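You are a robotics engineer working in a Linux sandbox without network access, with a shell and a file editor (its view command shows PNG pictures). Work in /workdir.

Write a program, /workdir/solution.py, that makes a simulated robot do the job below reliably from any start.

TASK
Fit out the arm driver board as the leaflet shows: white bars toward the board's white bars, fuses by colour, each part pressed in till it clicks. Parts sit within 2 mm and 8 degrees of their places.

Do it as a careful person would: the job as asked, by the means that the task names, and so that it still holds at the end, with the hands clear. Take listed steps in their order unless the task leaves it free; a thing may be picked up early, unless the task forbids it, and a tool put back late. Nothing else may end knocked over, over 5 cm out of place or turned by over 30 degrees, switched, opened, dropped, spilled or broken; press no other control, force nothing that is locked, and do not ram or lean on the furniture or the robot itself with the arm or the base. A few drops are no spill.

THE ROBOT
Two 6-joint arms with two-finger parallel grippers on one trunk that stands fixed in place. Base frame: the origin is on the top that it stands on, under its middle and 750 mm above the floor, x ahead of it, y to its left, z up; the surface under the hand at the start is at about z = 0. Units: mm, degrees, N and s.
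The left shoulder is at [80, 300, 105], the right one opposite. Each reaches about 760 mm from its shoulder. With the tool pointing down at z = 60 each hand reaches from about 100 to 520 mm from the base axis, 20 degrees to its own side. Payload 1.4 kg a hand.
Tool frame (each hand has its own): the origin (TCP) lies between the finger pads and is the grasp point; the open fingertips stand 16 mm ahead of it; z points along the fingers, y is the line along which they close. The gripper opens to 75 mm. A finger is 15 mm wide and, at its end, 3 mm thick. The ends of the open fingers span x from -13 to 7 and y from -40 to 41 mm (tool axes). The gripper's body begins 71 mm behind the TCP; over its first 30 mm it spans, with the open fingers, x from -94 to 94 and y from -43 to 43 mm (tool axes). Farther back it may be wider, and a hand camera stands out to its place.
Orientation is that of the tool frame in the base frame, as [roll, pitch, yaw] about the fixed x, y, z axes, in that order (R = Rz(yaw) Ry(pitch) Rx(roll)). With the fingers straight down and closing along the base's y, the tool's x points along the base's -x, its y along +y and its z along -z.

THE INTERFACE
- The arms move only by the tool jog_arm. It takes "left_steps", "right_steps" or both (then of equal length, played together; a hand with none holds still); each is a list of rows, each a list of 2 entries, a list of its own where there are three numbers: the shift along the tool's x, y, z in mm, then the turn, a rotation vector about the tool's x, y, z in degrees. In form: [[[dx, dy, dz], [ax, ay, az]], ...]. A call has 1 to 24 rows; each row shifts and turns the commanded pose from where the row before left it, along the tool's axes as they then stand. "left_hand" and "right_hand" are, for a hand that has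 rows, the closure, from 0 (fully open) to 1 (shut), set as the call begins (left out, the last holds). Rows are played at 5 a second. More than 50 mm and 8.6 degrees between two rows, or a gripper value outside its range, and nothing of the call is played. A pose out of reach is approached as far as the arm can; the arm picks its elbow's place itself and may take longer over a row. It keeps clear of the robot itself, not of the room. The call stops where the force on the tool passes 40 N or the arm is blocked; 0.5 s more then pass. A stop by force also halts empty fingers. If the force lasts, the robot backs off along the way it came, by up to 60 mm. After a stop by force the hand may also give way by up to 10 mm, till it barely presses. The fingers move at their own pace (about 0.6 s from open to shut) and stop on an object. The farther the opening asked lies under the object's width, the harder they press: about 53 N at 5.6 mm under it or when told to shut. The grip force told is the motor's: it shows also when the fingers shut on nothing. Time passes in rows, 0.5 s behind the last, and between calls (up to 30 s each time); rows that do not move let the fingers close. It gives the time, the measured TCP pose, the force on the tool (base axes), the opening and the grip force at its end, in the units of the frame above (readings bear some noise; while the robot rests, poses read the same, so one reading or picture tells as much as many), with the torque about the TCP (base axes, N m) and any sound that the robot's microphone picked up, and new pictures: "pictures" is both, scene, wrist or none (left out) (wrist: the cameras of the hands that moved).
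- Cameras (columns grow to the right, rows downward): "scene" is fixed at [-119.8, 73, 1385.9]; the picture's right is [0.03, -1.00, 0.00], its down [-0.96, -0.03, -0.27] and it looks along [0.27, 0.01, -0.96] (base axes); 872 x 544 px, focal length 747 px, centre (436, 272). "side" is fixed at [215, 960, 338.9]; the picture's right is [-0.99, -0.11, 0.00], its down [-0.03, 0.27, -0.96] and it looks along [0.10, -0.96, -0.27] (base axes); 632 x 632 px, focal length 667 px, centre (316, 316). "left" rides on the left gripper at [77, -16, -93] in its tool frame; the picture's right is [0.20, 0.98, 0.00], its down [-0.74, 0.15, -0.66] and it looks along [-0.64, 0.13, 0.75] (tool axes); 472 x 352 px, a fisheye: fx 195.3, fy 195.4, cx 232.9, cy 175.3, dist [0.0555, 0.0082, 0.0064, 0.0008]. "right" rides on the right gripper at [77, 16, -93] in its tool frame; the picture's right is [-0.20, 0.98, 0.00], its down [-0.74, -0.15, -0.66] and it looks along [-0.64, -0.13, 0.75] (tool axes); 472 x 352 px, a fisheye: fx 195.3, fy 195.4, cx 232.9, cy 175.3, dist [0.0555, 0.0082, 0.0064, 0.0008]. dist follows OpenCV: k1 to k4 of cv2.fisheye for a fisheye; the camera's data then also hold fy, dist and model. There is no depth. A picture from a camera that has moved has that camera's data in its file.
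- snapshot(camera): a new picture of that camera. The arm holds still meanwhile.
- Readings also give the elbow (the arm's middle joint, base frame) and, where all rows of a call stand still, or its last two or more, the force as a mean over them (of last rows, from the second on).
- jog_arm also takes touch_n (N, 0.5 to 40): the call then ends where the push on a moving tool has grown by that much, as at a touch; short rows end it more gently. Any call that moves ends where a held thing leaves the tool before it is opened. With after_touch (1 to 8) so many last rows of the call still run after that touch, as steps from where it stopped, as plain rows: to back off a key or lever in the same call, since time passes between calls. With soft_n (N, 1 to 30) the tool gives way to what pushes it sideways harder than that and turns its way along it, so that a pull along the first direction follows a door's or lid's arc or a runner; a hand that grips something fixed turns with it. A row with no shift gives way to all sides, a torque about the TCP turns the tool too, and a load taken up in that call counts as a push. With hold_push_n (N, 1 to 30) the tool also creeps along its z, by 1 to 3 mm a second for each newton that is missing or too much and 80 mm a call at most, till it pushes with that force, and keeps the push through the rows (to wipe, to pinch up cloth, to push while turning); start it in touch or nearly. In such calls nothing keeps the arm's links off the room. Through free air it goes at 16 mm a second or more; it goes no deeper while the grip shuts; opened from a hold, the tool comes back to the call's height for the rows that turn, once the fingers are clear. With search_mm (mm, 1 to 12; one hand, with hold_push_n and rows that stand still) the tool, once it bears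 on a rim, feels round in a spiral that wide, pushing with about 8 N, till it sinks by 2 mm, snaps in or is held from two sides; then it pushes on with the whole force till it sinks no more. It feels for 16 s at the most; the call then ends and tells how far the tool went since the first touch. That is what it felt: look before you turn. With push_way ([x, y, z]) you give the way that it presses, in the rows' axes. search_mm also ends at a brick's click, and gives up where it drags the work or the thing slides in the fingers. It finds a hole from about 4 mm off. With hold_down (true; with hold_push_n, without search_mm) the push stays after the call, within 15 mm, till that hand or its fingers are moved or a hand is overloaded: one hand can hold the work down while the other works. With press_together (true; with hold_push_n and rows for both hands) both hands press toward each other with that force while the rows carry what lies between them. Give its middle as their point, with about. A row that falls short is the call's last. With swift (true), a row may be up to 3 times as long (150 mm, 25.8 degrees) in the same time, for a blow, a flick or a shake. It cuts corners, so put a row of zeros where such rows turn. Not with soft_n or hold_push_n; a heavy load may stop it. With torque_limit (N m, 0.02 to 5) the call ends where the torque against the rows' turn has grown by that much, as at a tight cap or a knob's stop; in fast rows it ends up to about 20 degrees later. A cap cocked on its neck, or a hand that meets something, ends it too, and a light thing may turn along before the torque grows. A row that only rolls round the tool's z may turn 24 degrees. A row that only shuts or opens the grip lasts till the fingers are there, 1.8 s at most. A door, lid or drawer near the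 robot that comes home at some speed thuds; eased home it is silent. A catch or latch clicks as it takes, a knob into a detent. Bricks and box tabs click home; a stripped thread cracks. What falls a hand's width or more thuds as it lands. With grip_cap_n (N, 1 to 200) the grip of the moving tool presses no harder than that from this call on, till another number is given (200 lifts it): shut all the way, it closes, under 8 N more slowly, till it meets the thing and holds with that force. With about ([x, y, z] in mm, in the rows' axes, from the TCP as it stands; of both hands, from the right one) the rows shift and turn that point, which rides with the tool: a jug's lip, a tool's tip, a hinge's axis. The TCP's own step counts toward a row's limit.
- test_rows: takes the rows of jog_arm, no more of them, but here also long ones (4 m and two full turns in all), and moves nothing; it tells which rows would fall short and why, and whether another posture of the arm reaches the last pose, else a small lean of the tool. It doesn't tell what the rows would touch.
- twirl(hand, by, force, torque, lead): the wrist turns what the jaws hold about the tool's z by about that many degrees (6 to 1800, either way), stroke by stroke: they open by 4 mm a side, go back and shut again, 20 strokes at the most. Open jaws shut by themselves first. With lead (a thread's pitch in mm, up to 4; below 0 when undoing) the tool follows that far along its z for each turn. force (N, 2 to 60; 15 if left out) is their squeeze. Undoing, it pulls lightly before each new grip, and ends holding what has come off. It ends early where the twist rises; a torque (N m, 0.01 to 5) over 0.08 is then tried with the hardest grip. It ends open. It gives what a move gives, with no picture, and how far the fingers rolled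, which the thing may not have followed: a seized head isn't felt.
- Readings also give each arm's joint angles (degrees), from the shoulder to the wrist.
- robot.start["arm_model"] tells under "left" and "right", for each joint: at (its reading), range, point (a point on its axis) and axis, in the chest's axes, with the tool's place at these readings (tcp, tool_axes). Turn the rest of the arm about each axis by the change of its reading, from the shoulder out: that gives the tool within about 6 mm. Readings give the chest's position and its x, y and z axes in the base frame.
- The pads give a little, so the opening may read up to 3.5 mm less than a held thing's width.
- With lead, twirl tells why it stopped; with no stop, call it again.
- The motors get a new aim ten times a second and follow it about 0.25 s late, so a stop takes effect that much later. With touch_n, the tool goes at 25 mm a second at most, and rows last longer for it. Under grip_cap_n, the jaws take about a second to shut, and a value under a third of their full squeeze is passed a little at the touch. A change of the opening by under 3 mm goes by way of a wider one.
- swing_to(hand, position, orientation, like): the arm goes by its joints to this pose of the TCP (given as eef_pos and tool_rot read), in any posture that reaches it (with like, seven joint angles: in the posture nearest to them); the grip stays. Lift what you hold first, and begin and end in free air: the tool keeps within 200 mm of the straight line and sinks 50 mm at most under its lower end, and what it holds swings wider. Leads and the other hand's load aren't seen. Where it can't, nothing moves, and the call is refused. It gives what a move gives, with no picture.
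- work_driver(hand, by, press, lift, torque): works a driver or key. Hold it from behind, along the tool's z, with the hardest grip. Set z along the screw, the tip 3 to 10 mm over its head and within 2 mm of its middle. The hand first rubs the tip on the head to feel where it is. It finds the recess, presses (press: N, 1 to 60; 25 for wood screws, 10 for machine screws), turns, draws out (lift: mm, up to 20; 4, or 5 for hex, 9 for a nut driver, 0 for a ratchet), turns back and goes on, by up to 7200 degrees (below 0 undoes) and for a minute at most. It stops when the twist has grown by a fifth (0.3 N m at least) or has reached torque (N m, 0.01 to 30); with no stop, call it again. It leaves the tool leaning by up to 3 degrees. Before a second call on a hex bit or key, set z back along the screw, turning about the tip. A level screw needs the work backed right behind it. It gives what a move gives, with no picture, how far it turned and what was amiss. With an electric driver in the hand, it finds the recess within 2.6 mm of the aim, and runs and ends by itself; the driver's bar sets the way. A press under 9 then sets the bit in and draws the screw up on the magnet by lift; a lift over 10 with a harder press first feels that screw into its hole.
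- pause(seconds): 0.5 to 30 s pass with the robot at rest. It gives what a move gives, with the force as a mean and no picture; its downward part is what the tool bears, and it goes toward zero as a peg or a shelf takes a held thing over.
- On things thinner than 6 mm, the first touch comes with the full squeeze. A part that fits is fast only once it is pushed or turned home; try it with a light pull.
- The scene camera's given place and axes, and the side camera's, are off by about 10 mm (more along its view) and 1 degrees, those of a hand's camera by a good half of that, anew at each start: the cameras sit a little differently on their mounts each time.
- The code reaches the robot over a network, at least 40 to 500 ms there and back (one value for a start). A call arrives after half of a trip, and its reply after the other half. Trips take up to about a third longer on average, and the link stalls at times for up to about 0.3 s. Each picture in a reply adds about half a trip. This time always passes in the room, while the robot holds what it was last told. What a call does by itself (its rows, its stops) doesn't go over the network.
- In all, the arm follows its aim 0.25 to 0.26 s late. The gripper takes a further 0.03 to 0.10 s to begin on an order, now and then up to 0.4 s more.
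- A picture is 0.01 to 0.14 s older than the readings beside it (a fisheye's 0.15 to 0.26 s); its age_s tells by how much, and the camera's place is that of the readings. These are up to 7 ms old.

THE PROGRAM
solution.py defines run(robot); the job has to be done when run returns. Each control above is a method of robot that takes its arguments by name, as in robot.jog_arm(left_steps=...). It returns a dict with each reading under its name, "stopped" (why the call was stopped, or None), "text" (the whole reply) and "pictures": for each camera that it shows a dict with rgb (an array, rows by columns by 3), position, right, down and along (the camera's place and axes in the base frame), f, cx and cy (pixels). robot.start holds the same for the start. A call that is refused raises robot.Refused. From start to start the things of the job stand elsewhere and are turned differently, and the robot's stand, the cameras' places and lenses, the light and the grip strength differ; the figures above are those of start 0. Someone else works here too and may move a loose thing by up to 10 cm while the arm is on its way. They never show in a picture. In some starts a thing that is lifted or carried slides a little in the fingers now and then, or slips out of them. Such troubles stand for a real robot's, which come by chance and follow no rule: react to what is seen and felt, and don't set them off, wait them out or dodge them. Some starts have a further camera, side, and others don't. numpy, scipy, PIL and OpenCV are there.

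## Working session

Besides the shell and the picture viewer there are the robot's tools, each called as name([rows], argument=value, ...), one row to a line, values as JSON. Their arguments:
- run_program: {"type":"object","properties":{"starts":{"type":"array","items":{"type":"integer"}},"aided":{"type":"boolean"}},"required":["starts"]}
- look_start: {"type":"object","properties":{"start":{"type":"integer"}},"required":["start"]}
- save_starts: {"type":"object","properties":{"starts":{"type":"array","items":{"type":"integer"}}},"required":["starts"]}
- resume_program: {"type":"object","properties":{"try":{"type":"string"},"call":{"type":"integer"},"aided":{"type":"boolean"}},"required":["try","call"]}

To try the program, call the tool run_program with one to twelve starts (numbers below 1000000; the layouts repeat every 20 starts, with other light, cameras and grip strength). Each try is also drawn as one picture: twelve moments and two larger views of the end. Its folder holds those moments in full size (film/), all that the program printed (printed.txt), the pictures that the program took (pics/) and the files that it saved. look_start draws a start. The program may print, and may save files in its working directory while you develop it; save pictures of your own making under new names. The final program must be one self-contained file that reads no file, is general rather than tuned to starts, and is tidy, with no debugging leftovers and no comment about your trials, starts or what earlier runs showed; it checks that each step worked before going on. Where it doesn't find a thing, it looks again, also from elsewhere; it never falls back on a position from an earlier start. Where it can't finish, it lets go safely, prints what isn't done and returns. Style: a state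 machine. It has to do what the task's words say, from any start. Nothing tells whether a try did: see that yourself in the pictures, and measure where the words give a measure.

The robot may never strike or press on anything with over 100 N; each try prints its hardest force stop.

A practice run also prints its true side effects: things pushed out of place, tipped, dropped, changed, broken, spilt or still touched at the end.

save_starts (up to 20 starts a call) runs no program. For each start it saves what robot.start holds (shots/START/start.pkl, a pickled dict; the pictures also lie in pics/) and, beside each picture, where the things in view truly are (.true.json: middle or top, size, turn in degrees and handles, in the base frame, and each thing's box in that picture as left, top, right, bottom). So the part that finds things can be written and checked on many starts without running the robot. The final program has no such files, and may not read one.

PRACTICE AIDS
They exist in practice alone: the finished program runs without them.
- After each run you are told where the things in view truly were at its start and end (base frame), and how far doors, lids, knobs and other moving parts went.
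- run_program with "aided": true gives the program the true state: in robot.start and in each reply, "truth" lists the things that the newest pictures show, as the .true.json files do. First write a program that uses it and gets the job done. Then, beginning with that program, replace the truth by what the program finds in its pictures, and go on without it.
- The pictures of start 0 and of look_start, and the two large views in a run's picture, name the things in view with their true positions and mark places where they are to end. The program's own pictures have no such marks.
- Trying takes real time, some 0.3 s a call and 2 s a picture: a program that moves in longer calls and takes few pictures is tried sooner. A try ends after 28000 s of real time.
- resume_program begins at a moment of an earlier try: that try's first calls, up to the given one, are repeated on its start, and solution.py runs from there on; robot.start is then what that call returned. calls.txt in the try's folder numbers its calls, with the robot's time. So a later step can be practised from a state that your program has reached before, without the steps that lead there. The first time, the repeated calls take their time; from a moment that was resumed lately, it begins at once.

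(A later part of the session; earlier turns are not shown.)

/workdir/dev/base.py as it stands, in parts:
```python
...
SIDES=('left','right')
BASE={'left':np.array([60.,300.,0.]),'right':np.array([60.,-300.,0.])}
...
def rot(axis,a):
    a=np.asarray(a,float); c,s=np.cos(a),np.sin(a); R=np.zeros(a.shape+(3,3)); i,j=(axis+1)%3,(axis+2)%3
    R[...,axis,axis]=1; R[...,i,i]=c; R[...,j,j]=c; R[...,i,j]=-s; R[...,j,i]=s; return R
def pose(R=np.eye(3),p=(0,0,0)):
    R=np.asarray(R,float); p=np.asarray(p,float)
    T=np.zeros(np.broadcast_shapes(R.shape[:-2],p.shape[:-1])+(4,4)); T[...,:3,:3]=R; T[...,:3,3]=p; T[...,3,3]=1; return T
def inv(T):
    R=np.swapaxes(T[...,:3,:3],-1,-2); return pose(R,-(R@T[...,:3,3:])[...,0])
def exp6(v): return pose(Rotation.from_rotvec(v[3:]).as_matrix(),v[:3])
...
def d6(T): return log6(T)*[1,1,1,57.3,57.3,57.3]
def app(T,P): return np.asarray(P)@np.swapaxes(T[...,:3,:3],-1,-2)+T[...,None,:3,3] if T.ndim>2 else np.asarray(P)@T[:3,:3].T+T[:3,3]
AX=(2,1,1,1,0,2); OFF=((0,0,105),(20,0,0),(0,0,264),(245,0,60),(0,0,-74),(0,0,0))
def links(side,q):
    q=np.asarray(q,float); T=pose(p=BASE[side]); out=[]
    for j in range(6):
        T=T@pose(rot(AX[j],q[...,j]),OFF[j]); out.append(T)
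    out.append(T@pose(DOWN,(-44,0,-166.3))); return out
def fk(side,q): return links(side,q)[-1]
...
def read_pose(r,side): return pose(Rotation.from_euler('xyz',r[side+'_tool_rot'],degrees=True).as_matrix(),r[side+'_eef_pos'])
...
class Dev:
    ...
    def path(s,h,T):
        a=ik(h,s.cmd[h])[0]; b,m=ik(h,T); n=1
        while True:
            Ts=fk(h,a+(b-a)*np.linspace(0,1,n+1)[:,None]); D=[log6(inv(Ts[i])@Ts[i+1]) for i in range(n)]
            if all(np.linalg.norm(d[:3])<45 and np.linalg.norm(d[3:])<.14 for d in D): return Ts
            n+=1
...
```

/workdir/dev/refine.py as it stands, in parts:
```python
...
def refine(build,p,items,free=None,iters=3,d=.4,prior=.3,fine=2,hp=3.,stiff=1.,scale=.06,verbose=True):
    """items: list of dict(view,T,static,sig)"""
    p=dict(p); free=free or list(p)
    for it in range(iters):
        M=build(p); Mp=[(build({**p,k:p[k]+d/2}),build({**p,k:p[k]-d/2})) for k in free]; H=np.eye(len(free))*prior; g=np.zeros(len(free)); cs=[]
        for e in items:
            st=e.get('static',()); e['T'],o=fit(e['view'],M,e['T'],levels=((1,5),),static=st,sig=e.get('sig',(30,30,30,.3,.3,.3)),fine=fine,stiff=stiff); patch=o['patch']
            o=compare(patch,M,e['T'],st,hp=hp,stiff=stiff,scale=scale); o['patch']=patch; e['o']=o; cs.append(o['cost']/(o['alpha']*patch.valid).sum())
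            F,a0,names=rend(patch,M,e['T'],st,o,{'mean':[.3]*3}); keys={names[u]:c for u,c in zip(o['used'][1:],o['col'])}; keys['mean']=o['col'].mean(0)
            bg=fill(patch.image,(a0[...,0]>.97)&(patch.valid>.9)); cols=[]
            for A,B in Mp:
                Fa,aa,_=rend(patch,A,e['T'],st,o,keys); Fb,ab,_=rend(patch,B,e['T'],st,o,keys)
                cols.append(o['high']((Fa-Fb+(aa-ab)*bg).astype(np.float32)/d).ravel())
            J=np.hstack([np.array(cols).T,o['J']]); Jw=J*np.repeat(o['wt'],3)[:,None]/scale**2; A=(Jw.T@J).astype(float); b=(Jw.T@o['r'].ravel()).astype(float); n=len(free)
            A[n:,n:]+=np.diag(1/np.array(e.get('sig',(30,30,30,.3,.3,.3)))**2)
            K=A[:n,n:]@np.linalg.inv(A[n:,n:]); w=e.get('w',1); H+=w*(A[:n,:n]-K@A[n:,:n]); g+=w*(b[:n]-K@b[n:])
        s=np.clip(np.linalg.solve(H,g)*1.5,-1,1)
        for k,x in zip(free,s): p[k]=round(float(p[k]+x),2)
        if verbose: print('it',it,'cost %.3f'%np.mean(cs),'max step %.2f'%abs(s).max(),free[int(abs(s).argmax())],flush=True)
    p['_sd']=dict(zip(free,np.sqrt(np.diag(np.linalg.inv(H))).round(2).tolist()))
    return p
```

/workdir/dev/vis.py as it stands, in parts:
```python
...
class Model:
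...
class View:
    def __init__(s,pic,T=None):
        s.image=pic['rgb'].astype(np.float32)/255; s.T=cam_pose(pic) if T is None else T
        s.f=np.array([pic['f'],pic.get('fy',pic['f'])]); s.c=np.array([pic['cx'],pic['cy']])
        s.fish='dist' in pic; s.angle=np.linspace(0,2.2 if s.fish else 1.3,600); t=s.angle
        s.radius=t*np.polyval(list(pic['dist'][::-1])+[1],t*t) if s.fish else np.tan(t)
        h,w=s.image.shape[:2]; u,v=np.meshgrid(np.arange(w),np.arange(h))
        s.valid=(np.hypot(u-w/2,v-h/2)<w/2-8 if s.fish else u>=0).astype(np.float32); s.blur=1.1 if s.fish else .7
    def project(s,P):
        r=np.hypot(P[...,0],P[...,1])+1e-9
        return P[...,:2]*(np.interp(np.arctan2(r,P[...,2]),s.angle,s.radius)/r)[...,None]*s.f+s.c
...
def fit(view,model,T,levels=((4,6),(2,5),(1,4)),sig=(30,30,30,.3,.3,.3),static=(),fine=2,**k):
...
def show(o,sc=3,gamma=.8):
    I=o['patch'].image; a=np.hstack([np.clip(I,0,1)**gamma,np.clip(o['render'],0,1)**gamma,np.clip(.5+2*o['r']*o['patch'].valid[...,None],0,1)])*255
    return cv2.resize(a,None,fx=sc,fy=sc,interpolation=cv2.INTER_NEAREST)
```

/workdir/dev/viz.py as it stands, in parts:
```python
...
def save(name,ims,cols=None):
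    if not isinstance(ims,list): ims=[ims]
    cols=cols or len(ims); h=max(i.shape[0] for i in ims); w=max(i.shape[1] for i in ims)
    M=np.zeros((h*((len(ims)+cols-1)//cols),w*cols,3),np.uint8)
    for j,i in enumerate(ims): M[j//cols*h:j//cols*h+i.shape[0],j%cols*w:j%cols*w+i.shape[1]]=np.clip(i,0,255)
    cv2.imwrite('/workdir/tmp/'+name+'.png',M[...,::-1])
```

```bash
cd /workdir/dev; cat > /workdir/tmp/kin2.py <<'E'
import sys; sys.path.insert(0,'/workdir/dev')
from base import *
from scipy.optimize import least_squares
D,MT=pickle.load(open('/workdir/tmp/kinD.pkl','rb'))
B=pose(rot(2,np.radians(14)),[333,114,0])
MASS=[(1,1.2,(0,0,132)),(2,1.0,(120,0,55)),(3,.46,(50,0,-55)),(4,.35,(0,0,-5)),(5,.65,(-5,0,-85))]
def torque(h,q):
    Ls=links(h,q); t=np.zeros(6)
    for j in range(6):
        for k,m,c in MASS:
            if k>=j: t[j]+=np.cross(app(Ls[k],c)-Ls[j][:3,3],[0,0,-9.81*m])@Ls[j][:3,AX[j]]/1000
    return t
for h in SIDES:
    S=[d for d in D if d['h']==h]; prev=None
    for d in S:
        d['tau']=torque(h,d['q']); d['dir']=np.sign(d['q']-prev) if prev is not None else np.zeros(6); prev=d['q']
    S=S[1:]; Mt=np.mean([d['mount'] for d in S],0); Mt[:3,:3]=Rotation.from_matrix(Mt[:3,:3]).as_matrix()
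    Q=np.array([d['q'] for d in S]); TAU=np.array([d['tau'] for d in S]); DIR=np.array([d['dir'] for d in S]); LAG=np.array([d['qc']-d['q'] for d in S]); Cs=np.array([B@d['C'] for d in S])
    F=dict(one=Q*0+1,q=Q-Q.mean(0),tau=TAU,sgn=np.tanh(TAU/.05),dir=DIR,sin=np.sin(Q),cos=np.cos(Q),lag=LAG*100)
    def run(names,base=False,show=False):
        n=len(names)
        def f(x):
            dq=sum(F[k]*x[6*i:6*i+6] for i,k in enumerate(names)); y=x[6*n:]
            P=(pose(p=BASE[h])@exp6(y[6:]*base)@pose(p=-BASE[h]))@fk(h,Q+dq)@Mt@exp6(y[:6]); E=inv(P)@Cs
            return np.r_[np.c_[E[:,:3,3],Rotation.from_matrix(E[:,:3,:3]).as_rotvec()*200].ravel(),x[:6*n]*3,y*np.tile([.03]*3+[10]*3,2)]
        x=least_squares(f,np.zeros(6*n+12),loss='soft_l1',f_scale=1.5).x; r=f(x)[:len(S)*6].reshape(-1,6)
        print(h,names,base,'rms',r.std(0),'med',np.median(abs(r)).round(2))
        if show:
            for i,k in enumerate(names): print('    ',k,np.degrees(x[6*i:6*i+6]))
            print('     mount',x[6*n:6*n+6]*[1,1,1,57,57,57],'base',x[6*n+6:]*[1,1,1,57,57,57])
        return x
    run(['one'],False,True); run(['one'],True)
    for k in('q','tau','sgn','dir','lag'): run(['one',k],True)
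    run(['one','sin','cos'],True)
    run(['one','tau','sgn','dir'],True,True); run(['one','tau','sgn','dir','q'],True,True)
    print('lag deg',np.degrees((LAG*DIR).mean(0)),np.degrees(LAG.mean(0)),np.degrees((LAG*DIR).std(0)),'tau',TAU.mean(0),TAU.std(0))
E
export OMP_NUM_THREADS=1 OPENBLAS_NUM_THREADS=1; time python3 /workdir/tmp/kin2.py
```

```text
left ['one'] False rms [2.89 2.58 1.79 1.07 1.17 0.87] med 1.02
     one [ 1.35  1.64 -1.92  3.58  0.43  0.97]
     mount [ 0.47 -4.75 15.07  0.25 -0.17 -0.34] base [0. 0. 0. 0. 0. 0.]
left ['one'] True rms [1.46 1.36 0.92 0.94 1.12 0.84] med 0.69
left ['one', 'q'] True rms [1.28 1.4  0.83 0.95 1.   0.84] med 0.62
left ['one', 'tau'] True rms [1.25 1.43 0.81 0.91 0.94 0.8 ] med 0.64
left ['one', 'sgn'] True rms [1.47 1.35 0.86 1.   1.05 0.88] med 0.67
left ['one', 'dir'] True rms [1.44 1.25 0.86 0.94 1.11 0.63] med 0.63
left ['one', 'lag'] True rms [1.39 1.26 0.86 0.95 1.11 0.66] med 0.65
left ['one', 'sin', 'cos'] True rms [1.22 1.4  0.76 0.9  0.99 0.83] med 0.61
left ['one', 'tau', 'sgn', 'dir'] True rms [1.29 1.3  0.79 0.93 0.93 0.6 ] med 0.56
     one [0.72 0.13 0.22 3.37 0.1  1.54]
     tau [ 0.    0.08 -0.1   0.63  0.18 -0.31]
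     sgn [-0.   -0.12  0.22  0.19  0.04 -0.35]
     dir [-0.15 -0.04 -0.03 -0.03 -0.08 -0.06]
     mount [ 0.35  1.14  8.33  0.2  -0.14 -0.38] base [14.15 -2.77 -8.24 -0.02 -0.98  0.06]
left ['one', 'tau', 'sgn', 'dir', 'q'] True rms [1.28 1.26 0.79 0.9  0.71 0.67] med 0.55
     one [ 0.76 -0.97  1.03  3.15  0.1   1.52]
     tau [ 0.    0.29 -0.35  0.89 -7.35 -0.6 ]
     sgn [-0.   -0.04  1.03  0.16  0.03  0.18]
     dir [-0.2  -0.03 -0.02 -0.06 -0.06 -0.04]
     q [ 0.4  -1.43  0.1   0.3  -3.84  0.02]
     mount [ 0.32  0.82  8.9   0.05 -0.16 -0.38] base [14.27 -2.89 -6.93  0.05 -0.89  0.07]
lag deg [0.42 0.66 0.88 0.56 0.88 0.69] [-0.16  0.08 -0.45  0.03 -0.04  0.19] [0.28 0.31 0.53 0.29 0.25 0.34] tau [0.   4.25 5.36 0.54 0.   0.  ] [0.   2.38 0.26 0.27 0.19 0.01]
right ['one'] False rms [2.78 2.75 2.32 1.99 1.69 2.19] med 1.56
     one [ 2.29 -1.8   2.48 -5.05 -0.81  3.18]
     mount [ 2.52 -0.29 -2.23  0.45  0.17 -0.44] base [0. 0. 0. 0. 0. 0.]
right ['one'] True rms [1.3  1.22 0.75 0.92 0.87 0.64] med 0.58
right ['one', 'q'] True rms [1.2  1.26 0.71 0.9  0.76 0.6 ] med 0.59
right ['one', 'tau'] True rms [1.22 1.15 0.74 0.92 0.75 0.56] med 0.55
right ['one', 'sgn'] True rms [1.26 1.22 0.76 0.92 0.85 0.62] med 0.58
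right ['one', 'dir'] True rms [1.09 1.16 0.7  0.85 0.78 0.6 ] med 0.54
right ['one', 'lag'] True rms [1.11 1.16 0.72 0.84 0.75 0.62] med 0.53
right ['one', 'sin', 'cos'] True rms [1.21 1.22 0.72 0.92 0.76 0.6 ] med 0.57
right ['one', 'tau', 'sgn', 'dir'] True rms [0.99 1.05 0.72 0.85 0.64 0.58] med 0.48
     one [-0.04 -0.14 -1.18 -3.51  0.81  4.71]
     tau [-0.    0.08  0.37 -0.04  0.39  0.39]
     sgn [-0.   -0.14 -1.18  0.07  0.13 -0.28]
     dir [-0.15 -0.04  0.   -0.02 -0.07 -0.07]
     mount [ 1.64  0.33 -3.13  0.4   0.43 -0.33] base [-12.5    3.37  -4.17  -0.21  -1.17  -0.  ]
right ['one', 'tau', 'sgn', 'dir', 'q'] True rms [1.03 1.02 0.71 0.85 0.58 0.54] med 0.47
     one [-0.01 -0.89 -0.47 -3.72  0.41  4.68]
     tau [-0.    0.24  0.17  0.14 -2.86  0.38]
     sgn [-0.   -0.89 -0.47  0.05  0.11 -0.16]
     dir [-0.16 -0.04  0.01 -0.02 -0.06 -0.08]
     q [ 0.19 -1.15 -0.11 -0.01 -1.56  0.02]
     mount [ 1.68  0.47 -3.14  0.34  0.45 -0.31] base [-12.11   3.55  -3.88  -0.33  -1.07  -0.  ]
lag deg [0.32 1.06 0.86 0.66 0.59 0.64] [ 0.06  0.22 -0.55  0.26  0.03 -0.09] [0.14 0.36 0.73 0.46 0.19 0.25] tau [ 0.    7.82  5.46  0.65 -0.12  0.  ] [0.   1.6  0.32 0.31 0.16 0.01]
real	0m3.752s
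user	0m3.703s
sys	0m0.048s
```

```bash
cd /workdir/dev; cat > /workdir/tmp/kin3.py <<'E'
exec(open('/workdir/tmp/kin2.py').read().split('for h in SIDES')[0])
def fkx(h,Q,E):
    T=pose(p=BASE[h])
    for j in range(6): T=T@pose(p=OFF[j])@exp6(E[j])@pose(rot(AX[j],Q[:,j]))
    return T@pose(DOWN,(-44,0,-166.3))
for h in SIDES:
    S=[d for d in D if d['h']==h]; prev=None
    for d in S:
        d['tau']=torque(h,d['q']); d['dir']=np.sign(d['q']-prev) if prev is not None else np.zeros(6); prev=d['q']
    S=S[1:]; Mt=np.mean([d['mount'] for d in S],0); Mt[:3,:3]=Rotation.from_matrix(Mt[:3,:3]).as_matrix()
    Q=np.array([d['q'] for d in S]); TAU=np.array([d['tau'] for d in S]); DIR=np.array([d['dir'] for d in S]); LAG=np.array([d['qc']-d['q'] for d in S]); Cs=np.array([d['C'] for d in S])
    F=dict(one=Q*0+1,q=Q-Q.mean(0),tau=TAU,sgn=np.tanh(TAU/.05),dir=DIR,sin=np.sin(Q),cos=np.cos(Q),lag=LAG*100,s2=np.sin(2*Q),c2=np.cos(2*Q))
    def run(names,link=False,show=False):
        n=len(names); mask=np.ones((6,6)); mask[1:]=link
        def f(x):
            dq=sum(F[k]*x[6*i:6*i+6] for i,k in enumerate(names)); y=x[6*n:]
            E=inv(B)@fkx(h,Q+dq,y[6:].reshape(6,6)*mask)@Mt@exp6(y[:6])@inv(Cs)
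            return np.r_[np.c_[E[:,:3,3],Rotation.from_matrix(E[:,:3,:3]).as_rotvec()*120].ravel(),x[:6*n]*3,y*np.r_[[.1]*3+[30]*3,[.03]*3+[10]*3,np.tile([.3]*3+[30]*3,5)]]
        x=least_squares(f,np.zeros(6*n+42),loss='soft_l1',f_scale=1).x; r=f(x)[:len(S)*6].reshape(-1,6)
        print(h,names,link,'rms',r.std(0)/[1,1,1,2.1,2.1,2.1],'med',np.median(abs(r)).round(2))
        if show:
            for i,k in enumerate(names): print('    ',k,np.degrees(x[6*i:6*i+6]))
            print((x[6*n:].reshape(-1,6)*[1,1,1,57,57,57])[:7 if link else 2])
    run(['one']); run(['one'],True); run(['one','dir']); run(['one','dir'],True,True); run(['one','dir','tau'],False,True); run(['one','dir','tau'],True); run(['one','dir','tau','sin','cos'],True); run(['one','dir','tau','sgn','lag'],True,False)
E
export OMP_NUM_THREADS=1 OPENBLAS_NUM_THREADS=1; time python3 /workdir/tmp/kin3.py
```

```text
left ['one'] False rms [0.8  0.74 0.62 0.4  0.22 0.21] med 0.46
left ['one'] True rms [0.62 0.59 0.48 0.38 0.21 0.21] med 0.38
left ['one', 'dir'] False rms [0.56 0.61 0.46 0.4  0.18 0.16] med 0.34
left ['one', 'dir'] True rms [0.46 0.47 0.44 0.39 0.19 0.16] med 0.32
     one [ 0.8   0.44 -0.34  3.81  0.02  1.81]
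     dir [-0.16 -0.01 -0.   -0.04 -0.06 -0.04]
[[  0.62   1.75   7.23   0.12  -0.18  -0.28]
 [ 12.71  -2.11 -10.65   0.21  -0.8    0.07]
 [ -1.53  -0.31  -0.1   -0.14   0.     0.04]
 [  0.01  -0.31  -1.27   0.12  -0.    -0.08]
 [  0.5   -0.31   0.15   0.     0.04  -0.14]
 [  0.2   -0.31   3.03   0.     0.12  -0.1 ]
 [  0.19   0.    -0.37   0.    -0.12   0.02]]
left ['one', 'dir', 'tau'] False rms [0.47 0.44 0.45 0.37 0.17 0.14] med 0.28
     one [ 0.6  -0.1  -0.06  3.57  0.03  1.8 ]
     dir [-0.15 -0.03 -0.01 -0.03 -0.06 -0.08]
     tau [ 0.    0.07  0.01  0.46  0.43 -1.81]
[[ 0.55  1.1   8.16  0.16 -0.17 -0.27]
 [13.02 -2.26 -7.85  0.1  -0.87  0.05]]
left ['one', 'dir', 'tau'] True rms [0.43 0.41 0.42 0.36 0.17 0.14] med 0.3
left ['one', 'dir', 'tau', 'sin', 'cos'] True rms [0.44 0.38 0.4  0.36 0.17 0.12] med 0.28
left ['one', 'dir', 'tau', 'sgn', 'lag'] True rms [0.43 0.41 0.37 0.36 0.17 0.14] med 0.3
right ['one'] False rms [0.89 0.93 0.69 0.34 0.2  0.2 ] med 0.45
right ['one'] True rms [0.83 0.82 0.47 0.3  0.18 0.19] med 0.35
right ['one', 'dir'] False rms [0.5  0.51 0.52 0.31 0.19 0.15] med 0.27
right ['one', 'dir'] True rms [0.44 0.46 0.38 0.29 0.19 0.13] med 0.25
     one [ 0.    0.45 -0.92 -3.14  0.47  5.01]
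     dir [-0.16 -0.03 -0.01 -0.02 -0.09 -0.04]
[[  2.21   1.37  -4.4    0.37   0.22  -0.11]
 [-15.08   3.86  -3.81  -0.84  -0.63   0.  ]
 [ -0.99  -0.27  -0.04  -0.04   0.     0.03]
 [  0.01  -0.27  -0.32   0.11  -0.01  -0.02]
 [  0.71  -0.27   0.15   0.16  -0.03   0.05]
 [ -0.65  -0.27   1.7    0.    -0.3    0.07]
 [ -0.64   0.65   0.44   0.    -0.25   0.05]]
right ['one', 'dir', 'tau'] False rms [0.46 0.47 0.38 0.3  0.15 0.12] med 0.24
     one [-0.07 -0.05 -1.96 -3.49  0.81  5.06]
     dir [-0.16 -0.03 -0.   -0.   -0.07 -0.06]
     tau [0.   0.06 0.26 0.11 1.   1.13]
[[  2.26  -0.02  -3.36   0.32   0.22  -0.12]
 [-15.32   3.51  -3.7   -0.33  -1.    -0.01]]
right ['one', 'dir', 'tau'] True rms [0.42 0.42 0.36 0.29 0.14 0.12] med 0.25
right ['one', 'dir', 'tau', 'sin', 'cos'] True rms [0.43 0.39 0.35 0.29 0.14 0.12] med 0.24
right ['one', 'dir', 'tau', 'sgn', 'lag'] True rms [0.36 0.38 0.36 0.29 0.14 0.12] med 0.23
real	0m8.477s
user	0m8.449s
sys	0m0.024s
```

```bash
cd /workdir
cd dev; python3 - <<'E'
import re
s=open('refine.py').read()
s=s.replace("M=build(p); Mp=[(build({**p,k:p[k]+d/2}),build({**p,k:p[k]-d/2})) for k in free]; H=","cache={}; H=")
s=s.replace("            st=e.get('static',());","            arg=e.get('arg',())\n            if arg not in cache: cache[arg]=build(p,*arg),[(build({**p,k:p[k]+d/2},*arg),build({**p,k:p[k]-d/2},*arg)) for k in free]\n            M,Mp=cache[arg]\n            st=e.get('static',());")
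open('refine.py','w').write(s)
E
sed -i 's/s.blur=1.1 if s.fish/s.blur=.85 if s.fish/' vis.py
cat > fingerm.py <<'E'
from vis import *
F0=dict(z0=16,a0=-4.3,b0=7,i0=0,t0=2.2,z1=-7,a1=-24.5,b1=8,i1=0,t1=6.5,a2=-41,b2=10.5,i2=.8,t2=13,a3=-61,b3=12.5,i3=1.5,t3=18.5,z4=-50,a4=-90,b4=14,i4=2,t4=22,u0=2,u1=5,u2=10,u3=15,u4=19)
def sections(p):
    return [(z,p[f'a{k}'],p[f'b{k}'],p[f'i{k}'],p[f't{k}'],p[f'u{k}']) for k,z in enumerate((p['z0'],p['z1'],-24,-39,p['z4']))]
def fingers(p,gap):
    S=[]; K=sections(p)
    for s in(-1,1):
        for k in range(4):
            S.append((f'finger:{s}{k}',np.array([[x,s*(gap/2+y),z] for z,a,b,i,t,u in K[k:k+2] for x,y in((a,i),(b,i),(b,t),(a,u))],float)))
    return Model(S)
E
cat > /workdir/tmp/f.py <<'E'
import sys; sys.path.insert(0,'/workdir/dev')
from fingerm import *
from refine import *
from viz import save
L=pickle.load(open('/workdir/runs/004_start0/log.pkl','rb')); D,MT=pickle.load(open('/workdir/tmp/kinD.pkl','rb'))
def mount(h,x):
    Mt=np.mean([d['mount'] for d in D if d['h']==h],0); Mt[:3,:3]=Rotation.from_matrix(Mt[:3,:3]).as_matrix(); return Mt@exp6(np.array(x)/[1,1,1,57,57,57])
ML=mount('left',[.55,1.1,8.16,.16,-.17,-.27]); MR=mount('right',[2.26,0,-3.36,.32,.22,-.12])
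ims=[]
for e in [e for e in L if e['tag']=='fingers']+[e for e in L if e['cam']=='right'][:2]:
    v=View(e['pic'],ML if e['cam']=='left' else MR); gap=e['r'][e['cam']+'_finger_gap']; M=fingers(F0,gap); im=(v.image**.6*255).astype(np.uint8); im=cv2.resize(im,None,fx=2,fy=2,interpolation=cv2.INTER_CUBIC)
    for m,V in M.solids:
        for a,b in[(0,1),(1,2),(1,5),(2,6),(0,4),(5,6)]:
            px=(v.project(app(inv(v.T),np.linspace(V[a],V[b],6)))*2+.5); cv2.polylines(im,[(px*16).astype(np.int32)],False,(255,255,0),1,cv2.LINE_AA,4)
    ims.append(im[250:,100:850]); print(gap)
save('a',[ims[0],ims[3],ims[5],ims[6]],2)
E
python3 /workdir/tmp/f.py
```

```text
74.7
59.7
44.6
29.6
14.6
0.0
75.0
75.0
```

View /workdir/tmp/a.png

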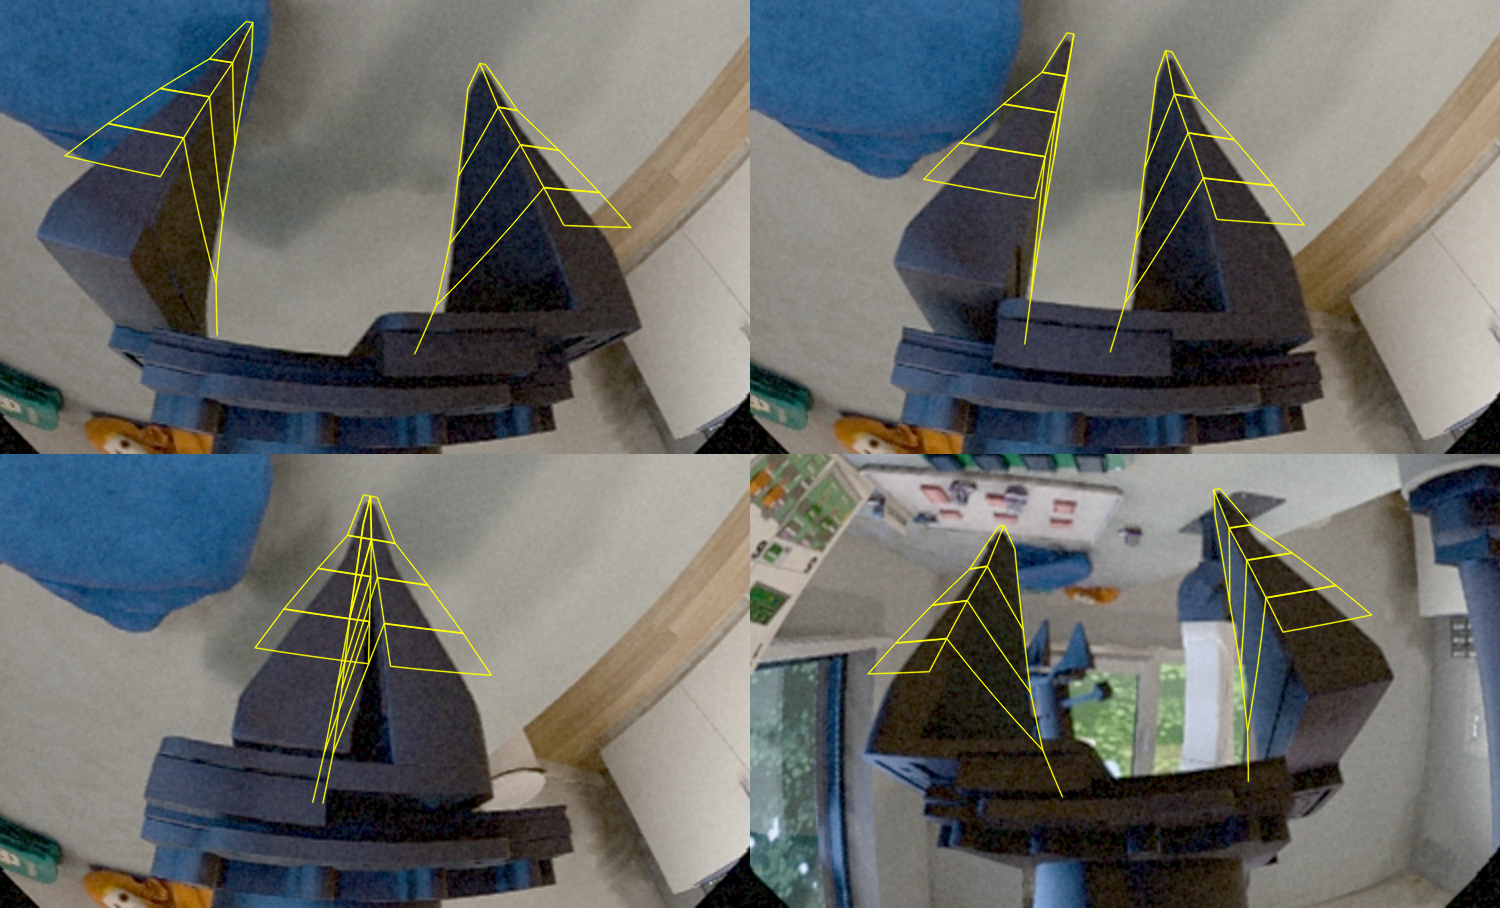

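```bash
cd /workdir/dev; cat > /workdir/tmp/f.py <<'E'
import sys; sys.path.insert(0,'/workdir/dev')
from fingerm import *
from refine import *
from viz import save
L=pickle.load(open('/workdir/runs/004_start0/log.pkl','rb')); D,MT=pickle.load(open('/workdir/tmp/kinD.pkl','rb'))
def mount(h,x):
    Mt=np.mean([d['mount'] for d in D if d['h']==h],0); Mt[:3,:3]=Rotation.from_matrix(Mt[:3,:3]).as_matrix(); return Mt@exp6(np.array(x)/[1,1,1,57,57,57])
ML=mount('left',[.55,1.1,8.16,.16,-.17,-.27]); MR=mount('right',[2.26,0,-3.36,.32,.22,-.12])
p=dict(F0,z0=15,b0=6.5,b1=7,b2=7,b3=7,b4=7,z4=-55,t1=5.5,t2=10.5,t3=15.5,t4=20,a4=-88,i2=1,i3=2,i4=3,u2=8,u3=13,u4=17)
items=[]
for e in [e for e in L if e['tag']=='fingers']+[e for e in L if e['cam']=='right'][::5]+[e for e in L if e['cam']=='left' and e['tag']=='board'][::9]:
    v=View(e['pic'],ML if e['cam']=='left' else MR); gap=e['r'][e['cam']+'_finger_gap']; v.valid[255:]=0
    items.append(dict(view=v,T=np.eye(4),arg=(round(gap,0) if gap>74.8 else gap,),sig=(1e-3,)*3+(1e-5,)*3,h=e['cam'],w=3 if e['tag']=='fingers' else 1))
free=[k for k in p if k[0] not in 'u' and k not in('z4','a4','i0')]
p=refine(fingers,p,items,free,iters=7,prior=30); sd=p.pop('_sd'); print(p); print(sd)
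pickle.dump((p,ML,MR),open('/workdir/tmp/F1.pkl','wb'))
save('a',[show(items[i]['o'],2,.6) for i in(0,3,5,7)],1)
for e in items:
    T,o=fit(e['view'],fingers(p,*e['arg']),np.eye(4),levels=((1,8),),sig=(5,5,5,.01,.01,.01)); print(e['h'],e['arg'],d6(T))
E
export OMP_NUM_THREADS=1 OPENBLAS_NUM_THREADS=1; time python3 /workdir/tmp/f.py
```

```text
it 0 cost 0.297 max step 0.97 t3
it 1 cost 0.266 max step 0.97 a3
it 2 cost 0.259 max step 0.69 a3
it 3 cost 0.256 max step 0.50 a3
it 4 cost 0.254 max step 0.32 t3
it 5 cost 0.254 max step 0.72 a3
it 6 cost 0.254 max step 0.34 a3
{'z0': 13.81, 'a0': -6.04, 'b0': 5.85, 'i0': 0, 't0': 2.75, 'z1': -7.22, 'a1': -24.41, 'b1': 5.37, 'i1': 0.29, 't1': 6.53, 'a2': -40.53, 'b2': 5.94, 'i2': 1.83, 't2': 11.67, 'a3': -57.76, 'b3': 5.64, 'i3': 2.53, 't3': 18.58, 'z4': -55, 'a4': -88, 'b4': 7.7, 'i4': 2.66, 't4': 22.08, 'u0': 2, 'u1': 5, 'u2': 8, 'u3': 13, 'u4': 17}
{'z0': 0.02, 'a0': 0.04, 'b0': 0.02, 't0': 0.02, 'z1': 0.03, 'a1': 0.03, 'b1': 0.02, 'i1': 0.01, 't1': 0.02, 'a2': 0.03, 'b2': 0.02, 'i2': 0.01, 't2': 0.02, 'a3': 0.09, 'b3': 0.02, 'i3': 0.01, 't3': 0.02, 'b4': 0.02, 'i4': 0.02, 't4': 0.02}
left (74.7,) [ 0.03  0.15 -0.16 -0.18 -0.28  0.21]
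left (59.7,) [-0.06  0.13 -0.09 -0.34 -0.43  0.09]
left (44.6,) [-0.    0.02 -0.18 -0.45 -0.58 -0.15]
left (29.6,) [ 0.18  0.02 -0.52 -0.25 -0.48 -0.02]
left (14.6,) [ 1.02 -0.14 -2.19 -0.36 -1.02  0.27]
left (0.0,) [-2.49  0.65 -1.27 -0.52 -2.27 -0.51]
right (75.0,) [-0.23 -0.29  1.59  0.4  -0.13 -0.3 ]
right (75.0,) [-0.1  -0.25  1.21  0.3  -0.17 -0.48]
right (75.0,) [-0.09 -0.27  1.16  0.04 -0.36 -0.6 ]
right (75.0,) [-0.15 -0.24  1.49  0.43  0.11 -0.2 ]
right (75.0,) [-0.06 -0.3   1.22  0.11 -0.11 -0.59]
right (75.0,) [-0.3  -0.16  1.6   0.4  -0.25 -0.18]
right (75.0,) [-0.07 -0.32  1.29  0.3  -0.12 -0.48]
right (75.0,) [-0.02 -0.27  1.1   0.18 -0.08 -0.54]
right (75.0,) [-0.11 -0.28  1.22  0.12 -0.17 -0.55]
left (75.0,) [ 0.03  0.19 -0.47 -0.12 -0.3   0.33]
left (75.0,) [-0.11  0.09 -0.31 -0.13 -0.15  0.01]
left (75.0,) [-0.07  0.19 -0.32 -0.07 -0.35  0.32]
left (75.0,) [-0.13  0.12 -0.19 -0.17 -0.17  0.01]
left (75.0,) [-0.11  0.01 -0.45 -0.22 -0.24 -0.07]
real	0m50.630s
user	0m49.924s
sys	0m0.688s
```

View /workdir/tmp/a.png

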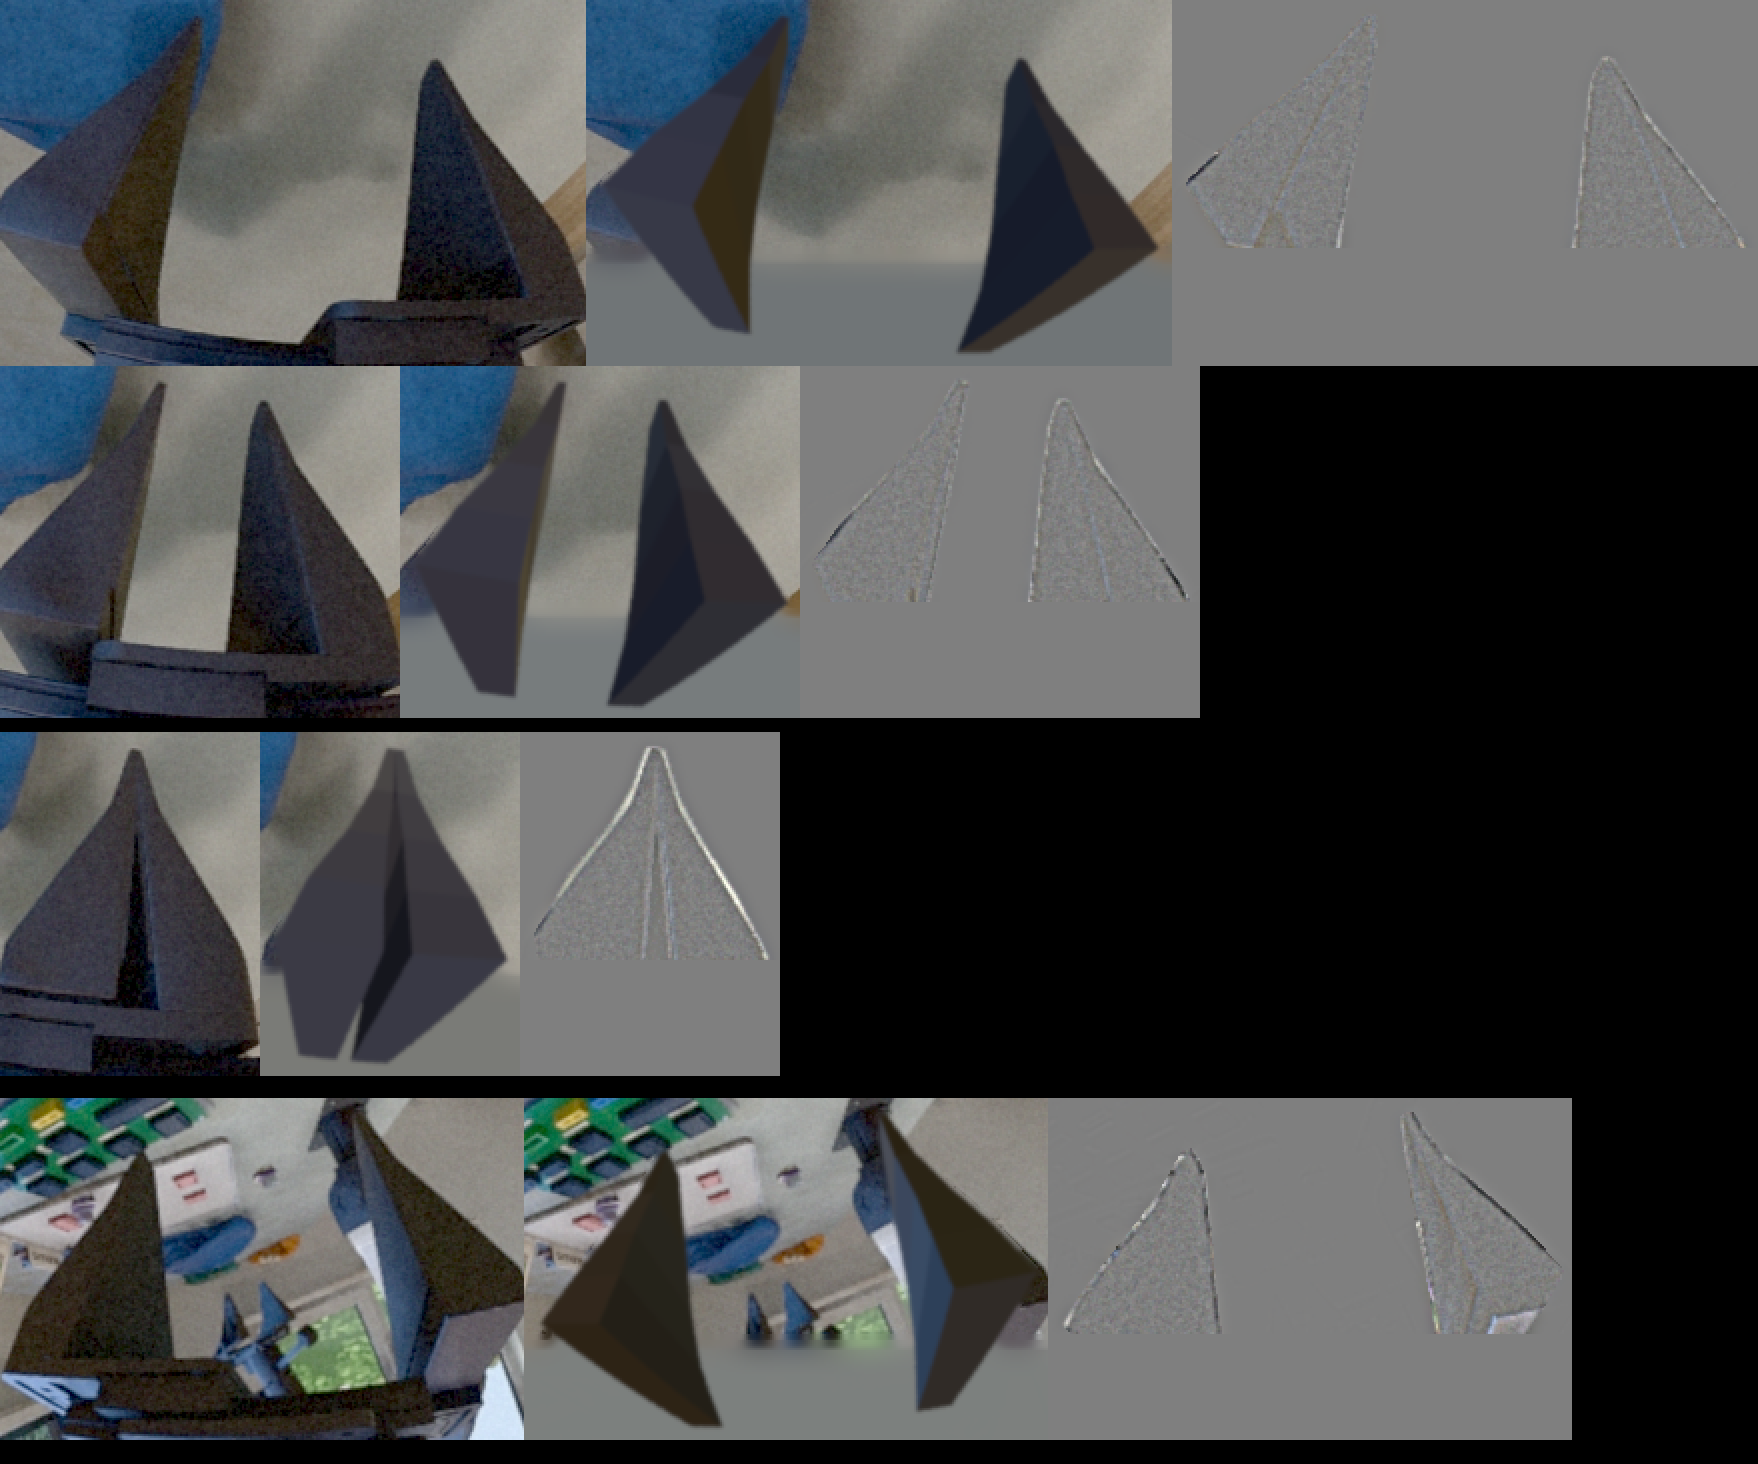

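```bash
cd /workdir
cat > /workdir/tmp/f.py <<'E'
exec(open('/workdir/tmp/kin2.py').read().split('for h in SIDES')[0])
L=[e for e in pickle.load(open('/workdir/runs/004_start0/log.pkl','rb')) if e['tag']=='board' and e['cam'] in SIDES]
def jac(h,q):
    Ls=links(h,q); A=np.array([Ls[j][:3,AX[j]] for j in range(6)]); return np.vstack([np.cross(A,(Ls[6][:3,3]-np.array([l[:3,3] for l in Ls[:6]]))/1000).T,A.T])
for h in SIDES:
    S=[e for e in L if e['cam']==h]; Q=np.array([ik(h,read_pose(e['r'],h))[0] for e in S]); LAG=np.array([ik(h,e['cmd'][h])[0] for e in S])-Q
    TAU=np.array([-jac(h,q).T@np.r_[e['r'][h+'_force'],e['r'][h+'_wrist_torque']] for e,q in zip(S,Q)]); G=np.array([torque(h,q) for q in Q]); DQ=np.diff(Q,axis=0,prepend=Q[:1])
    for j in range(6):
        A=np.c_[LAG[:,j],np.ones(len(S)),G[:,j]]; c=np.linalg.lstsq(A,TAU[:,j],rcond=None)[0]
        k=abs(DQ[:,j])>.08; s=np.sign(DQ[k,j]); A2=np.c_[s,s*0+1,G[k,j],s*abs(G[k,j])]; c2=np.linalg.lstsq(A2,np.degrees(LAG[k,j]),rcond=1e-4)[0]
        print(h,j+1,'Kp,off,g',c,'res %.3f'%(TAU[:,j]-A@c).std(),'| lag: s,1,g,s*g',c2,'res %.2f'%(np.degrees(LAG[k,j])-A2@c2).std(),'+',np.degrees(LAG[k,j][s>0]).mean().round(2),'-',np.degrees(LAG[k,j][s<0]).mean().round(2))
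E
python3 /workdir/tmp/f.py
```

```text
left 1 Kp,off,g [22.07  0.04  0.  ] res 0.380 | lag: s,1,g,s*g [ 0.44 -0.14  0.    0.  ] res 0.23 + 0.3 - -0.58
left 2 Kp,off,g [-15.77   0.25  -0.08] res 0.313 | lag: s,1,g,s*g [ 0.16  0.05 -0.04  0.13] res 0.17 + 0.74 - -0.53
left 3 Kp,off,g [78.35  1.47 -0.21] res 0.388 | lag: s,1,g,s*g [-0.48 -0.93  0.1   0.26] res 0.18 + 0.59 - -1.28
left 4 Kp,off,g [-7.31 -0.63  0.87] res 0.744 | lag: s,1,g,s*g [ 0.44  0.21 -0.05  0.33] res 0.19 + 0.77 - -0.47
left 5 Kp,off,g [-6.13 -0.   -0.34] res 0.150 | lag: s,1,g,s*g [ 0.64  0.03 -0.63  1.03] res 0.19 + 0.93 - -0.86
left 6 Kp,off,g [7.02 0.   0.  ] res 0.127 | lag: s,1,g,s*g [  0.8    0.17   5.8  -10.1 ] res 0.23 + 0.9 - -0.54
right 1 Kp,off,g [29.85 -0.16  0.  ] res 0.537 | lag: s,1,g,s*g [0.3 0.1 0.  0. ] res 0.11 + 0.4 - -0.21
right 2 Kp,off,g [-27.29   0.26  -0.05] res 0.410 | lag: s,1,g,s*g [ 0.15 -0.07  0.01  0.12] res 0.17 + 1.23 - -0.89
right 3 Kp,off,g [89.62  0.62  0.  ] res 0.639 | lag: s,1,g,s*g [ 0.75 -1.41  0.15  0.04] res 0.30 + 0.42 - -1.54
right 4 Kp,off,g [-68.44   0.51  -0.62] res 0.888 | lag: s,1,g,s*g [ 0.35  0.34 -0.07  0.52] res 0.24 + 0.92 - -0.53
right 5 Kp,off,g [-1.21  0.01  0.04] res 0.141 | lag: s,1,g,s*g [ 0.41 -0.08 -0.89  0.65] res 0.12 + 0.69 - -0.55
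right 6 Kp,off,g [ 7.3  -0.02  2.3 ] res 0.168 | lag: s,1,g,s*g [ 0.74 -0.   -5.99 -9.16] res 0.12 + 0.66 - -0.7
```

```bash
cd /workdir; cat > /workdir/tmp/g.py <<'E'
exec(open('/workdir/tmp/f.py').read().split('for h in SIDES:')[0])
from scipy.optimize import least_squares
for h in SIDES:
    S=[e for e in L if e['cam']==h]; Q=np.array([ik(h,read_pose(e['r'],h))[0] for e in S]); LAG=np.array([ik(h,e['cmd'][h])[0] for e in S])-Q
    W=np.array([np.r_[e['r'][h+'_force'],e['r'][h+'_wrist_torque']] for e in S]); Js=np.array([jac(h,q) for q in Q]); G=np.array([torque(h,q) for q in Q])
    print('std',W.std(0))
    for name,Pm in dict(full=np.linalg.inv(Js.transpose(0,2,1)),sep=np.concatenate([np.linalg.pinv(Js[:,:3].transpose(0,2,1)),np.linalg.pinv(Js[:,3:].transpose(0,2,1))],1)).items():
      for rows in (slice(0,3),slice(3,6)):
        A=-np.concatenate([Pm*LAG[:,None,:],Pm,Pm*G[:,None,:]],2)[:,rows].reshape(-1,18); c=np.linalg.lstsq(A,W[:,rows].ravel(),rcond=1e-5)[0]
        print(h,name,rows.start,'res',(W[:,rows].ravel()-A@c).reshape(-1,3).std(0),'Kp',c[:6].round(0),c[6:12],c[13:17])
E
python3 /workdir/tmp/g.py
```

```text
std [2.61 2.45 2.17 0.06 0.06 0.06]
left full 0 res [0.91 0.87 0.59] Kp [22. 29. 31.  4. -7. -2.] [ 0.36 -0.03  0.6   0.14  0.1   0.24] [ 0.02 -0.07 -0.12 -0.56]
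left full 3 res [0.03 0.04 0.04] Kp [-6.  0. -0.  4.  5.  2.] [-0.03  0.02  0.36  0.11 -0.01 -0.  ] [ 0.01 -0.03 -0.03  0.2 ]
left sep 0 res [1.09 1.04 0.86] Kp [ 21.  22. 112.   5. -16.  14.] [-0.3   0.44  2.17  0.    0.65  0.48] [-0.07 -0.35  0.42 -0.21]
left sep 3 res [0.02 0.03 0.03] Kp [ 0. -1.  0. 12.  5.  8.] [-0.   -0.06 -0.06 -0.06  0.   -0.02] [-0.    0.04 -0.12  0.02]
std [3.68 3.85 2.27 0.06 0.06 0.05]
right full 0 res [1.21 1.24 1.22] Kp [ 41.  42.  15.   3. -15.  -3.] [ 0.4  -0.15  1.14 -0.03 -0.06  0.46] [-0.03 -0.23 -0.34 -3.16]
right full 3 res [0.03 0.04 0.03] Kp [ 0.  0. -1.  2.  4.  3.] [-0.04 -0.04  0.14  0.01 -0.01  0.01] [ 0.02 -0.01  0.03  0.09]
right sep 0 res [1.45 1.67 1.05] Kp [ 33.  12. 155.  11. -27.  34.] [-0.61 -0.02 -2.   -0.08  0.7  -2.09] [-0.02  0.61 -0.54 -2.51]
right sep 3 res [0.03 0.03 0.03] Kp [-0.  1.  3. 11.  5.  7.] [ 0.01 -0.07 -0.07 -0.07 -0.   -0.01] [ 0.02 -0.01  0.06  0.02]
```

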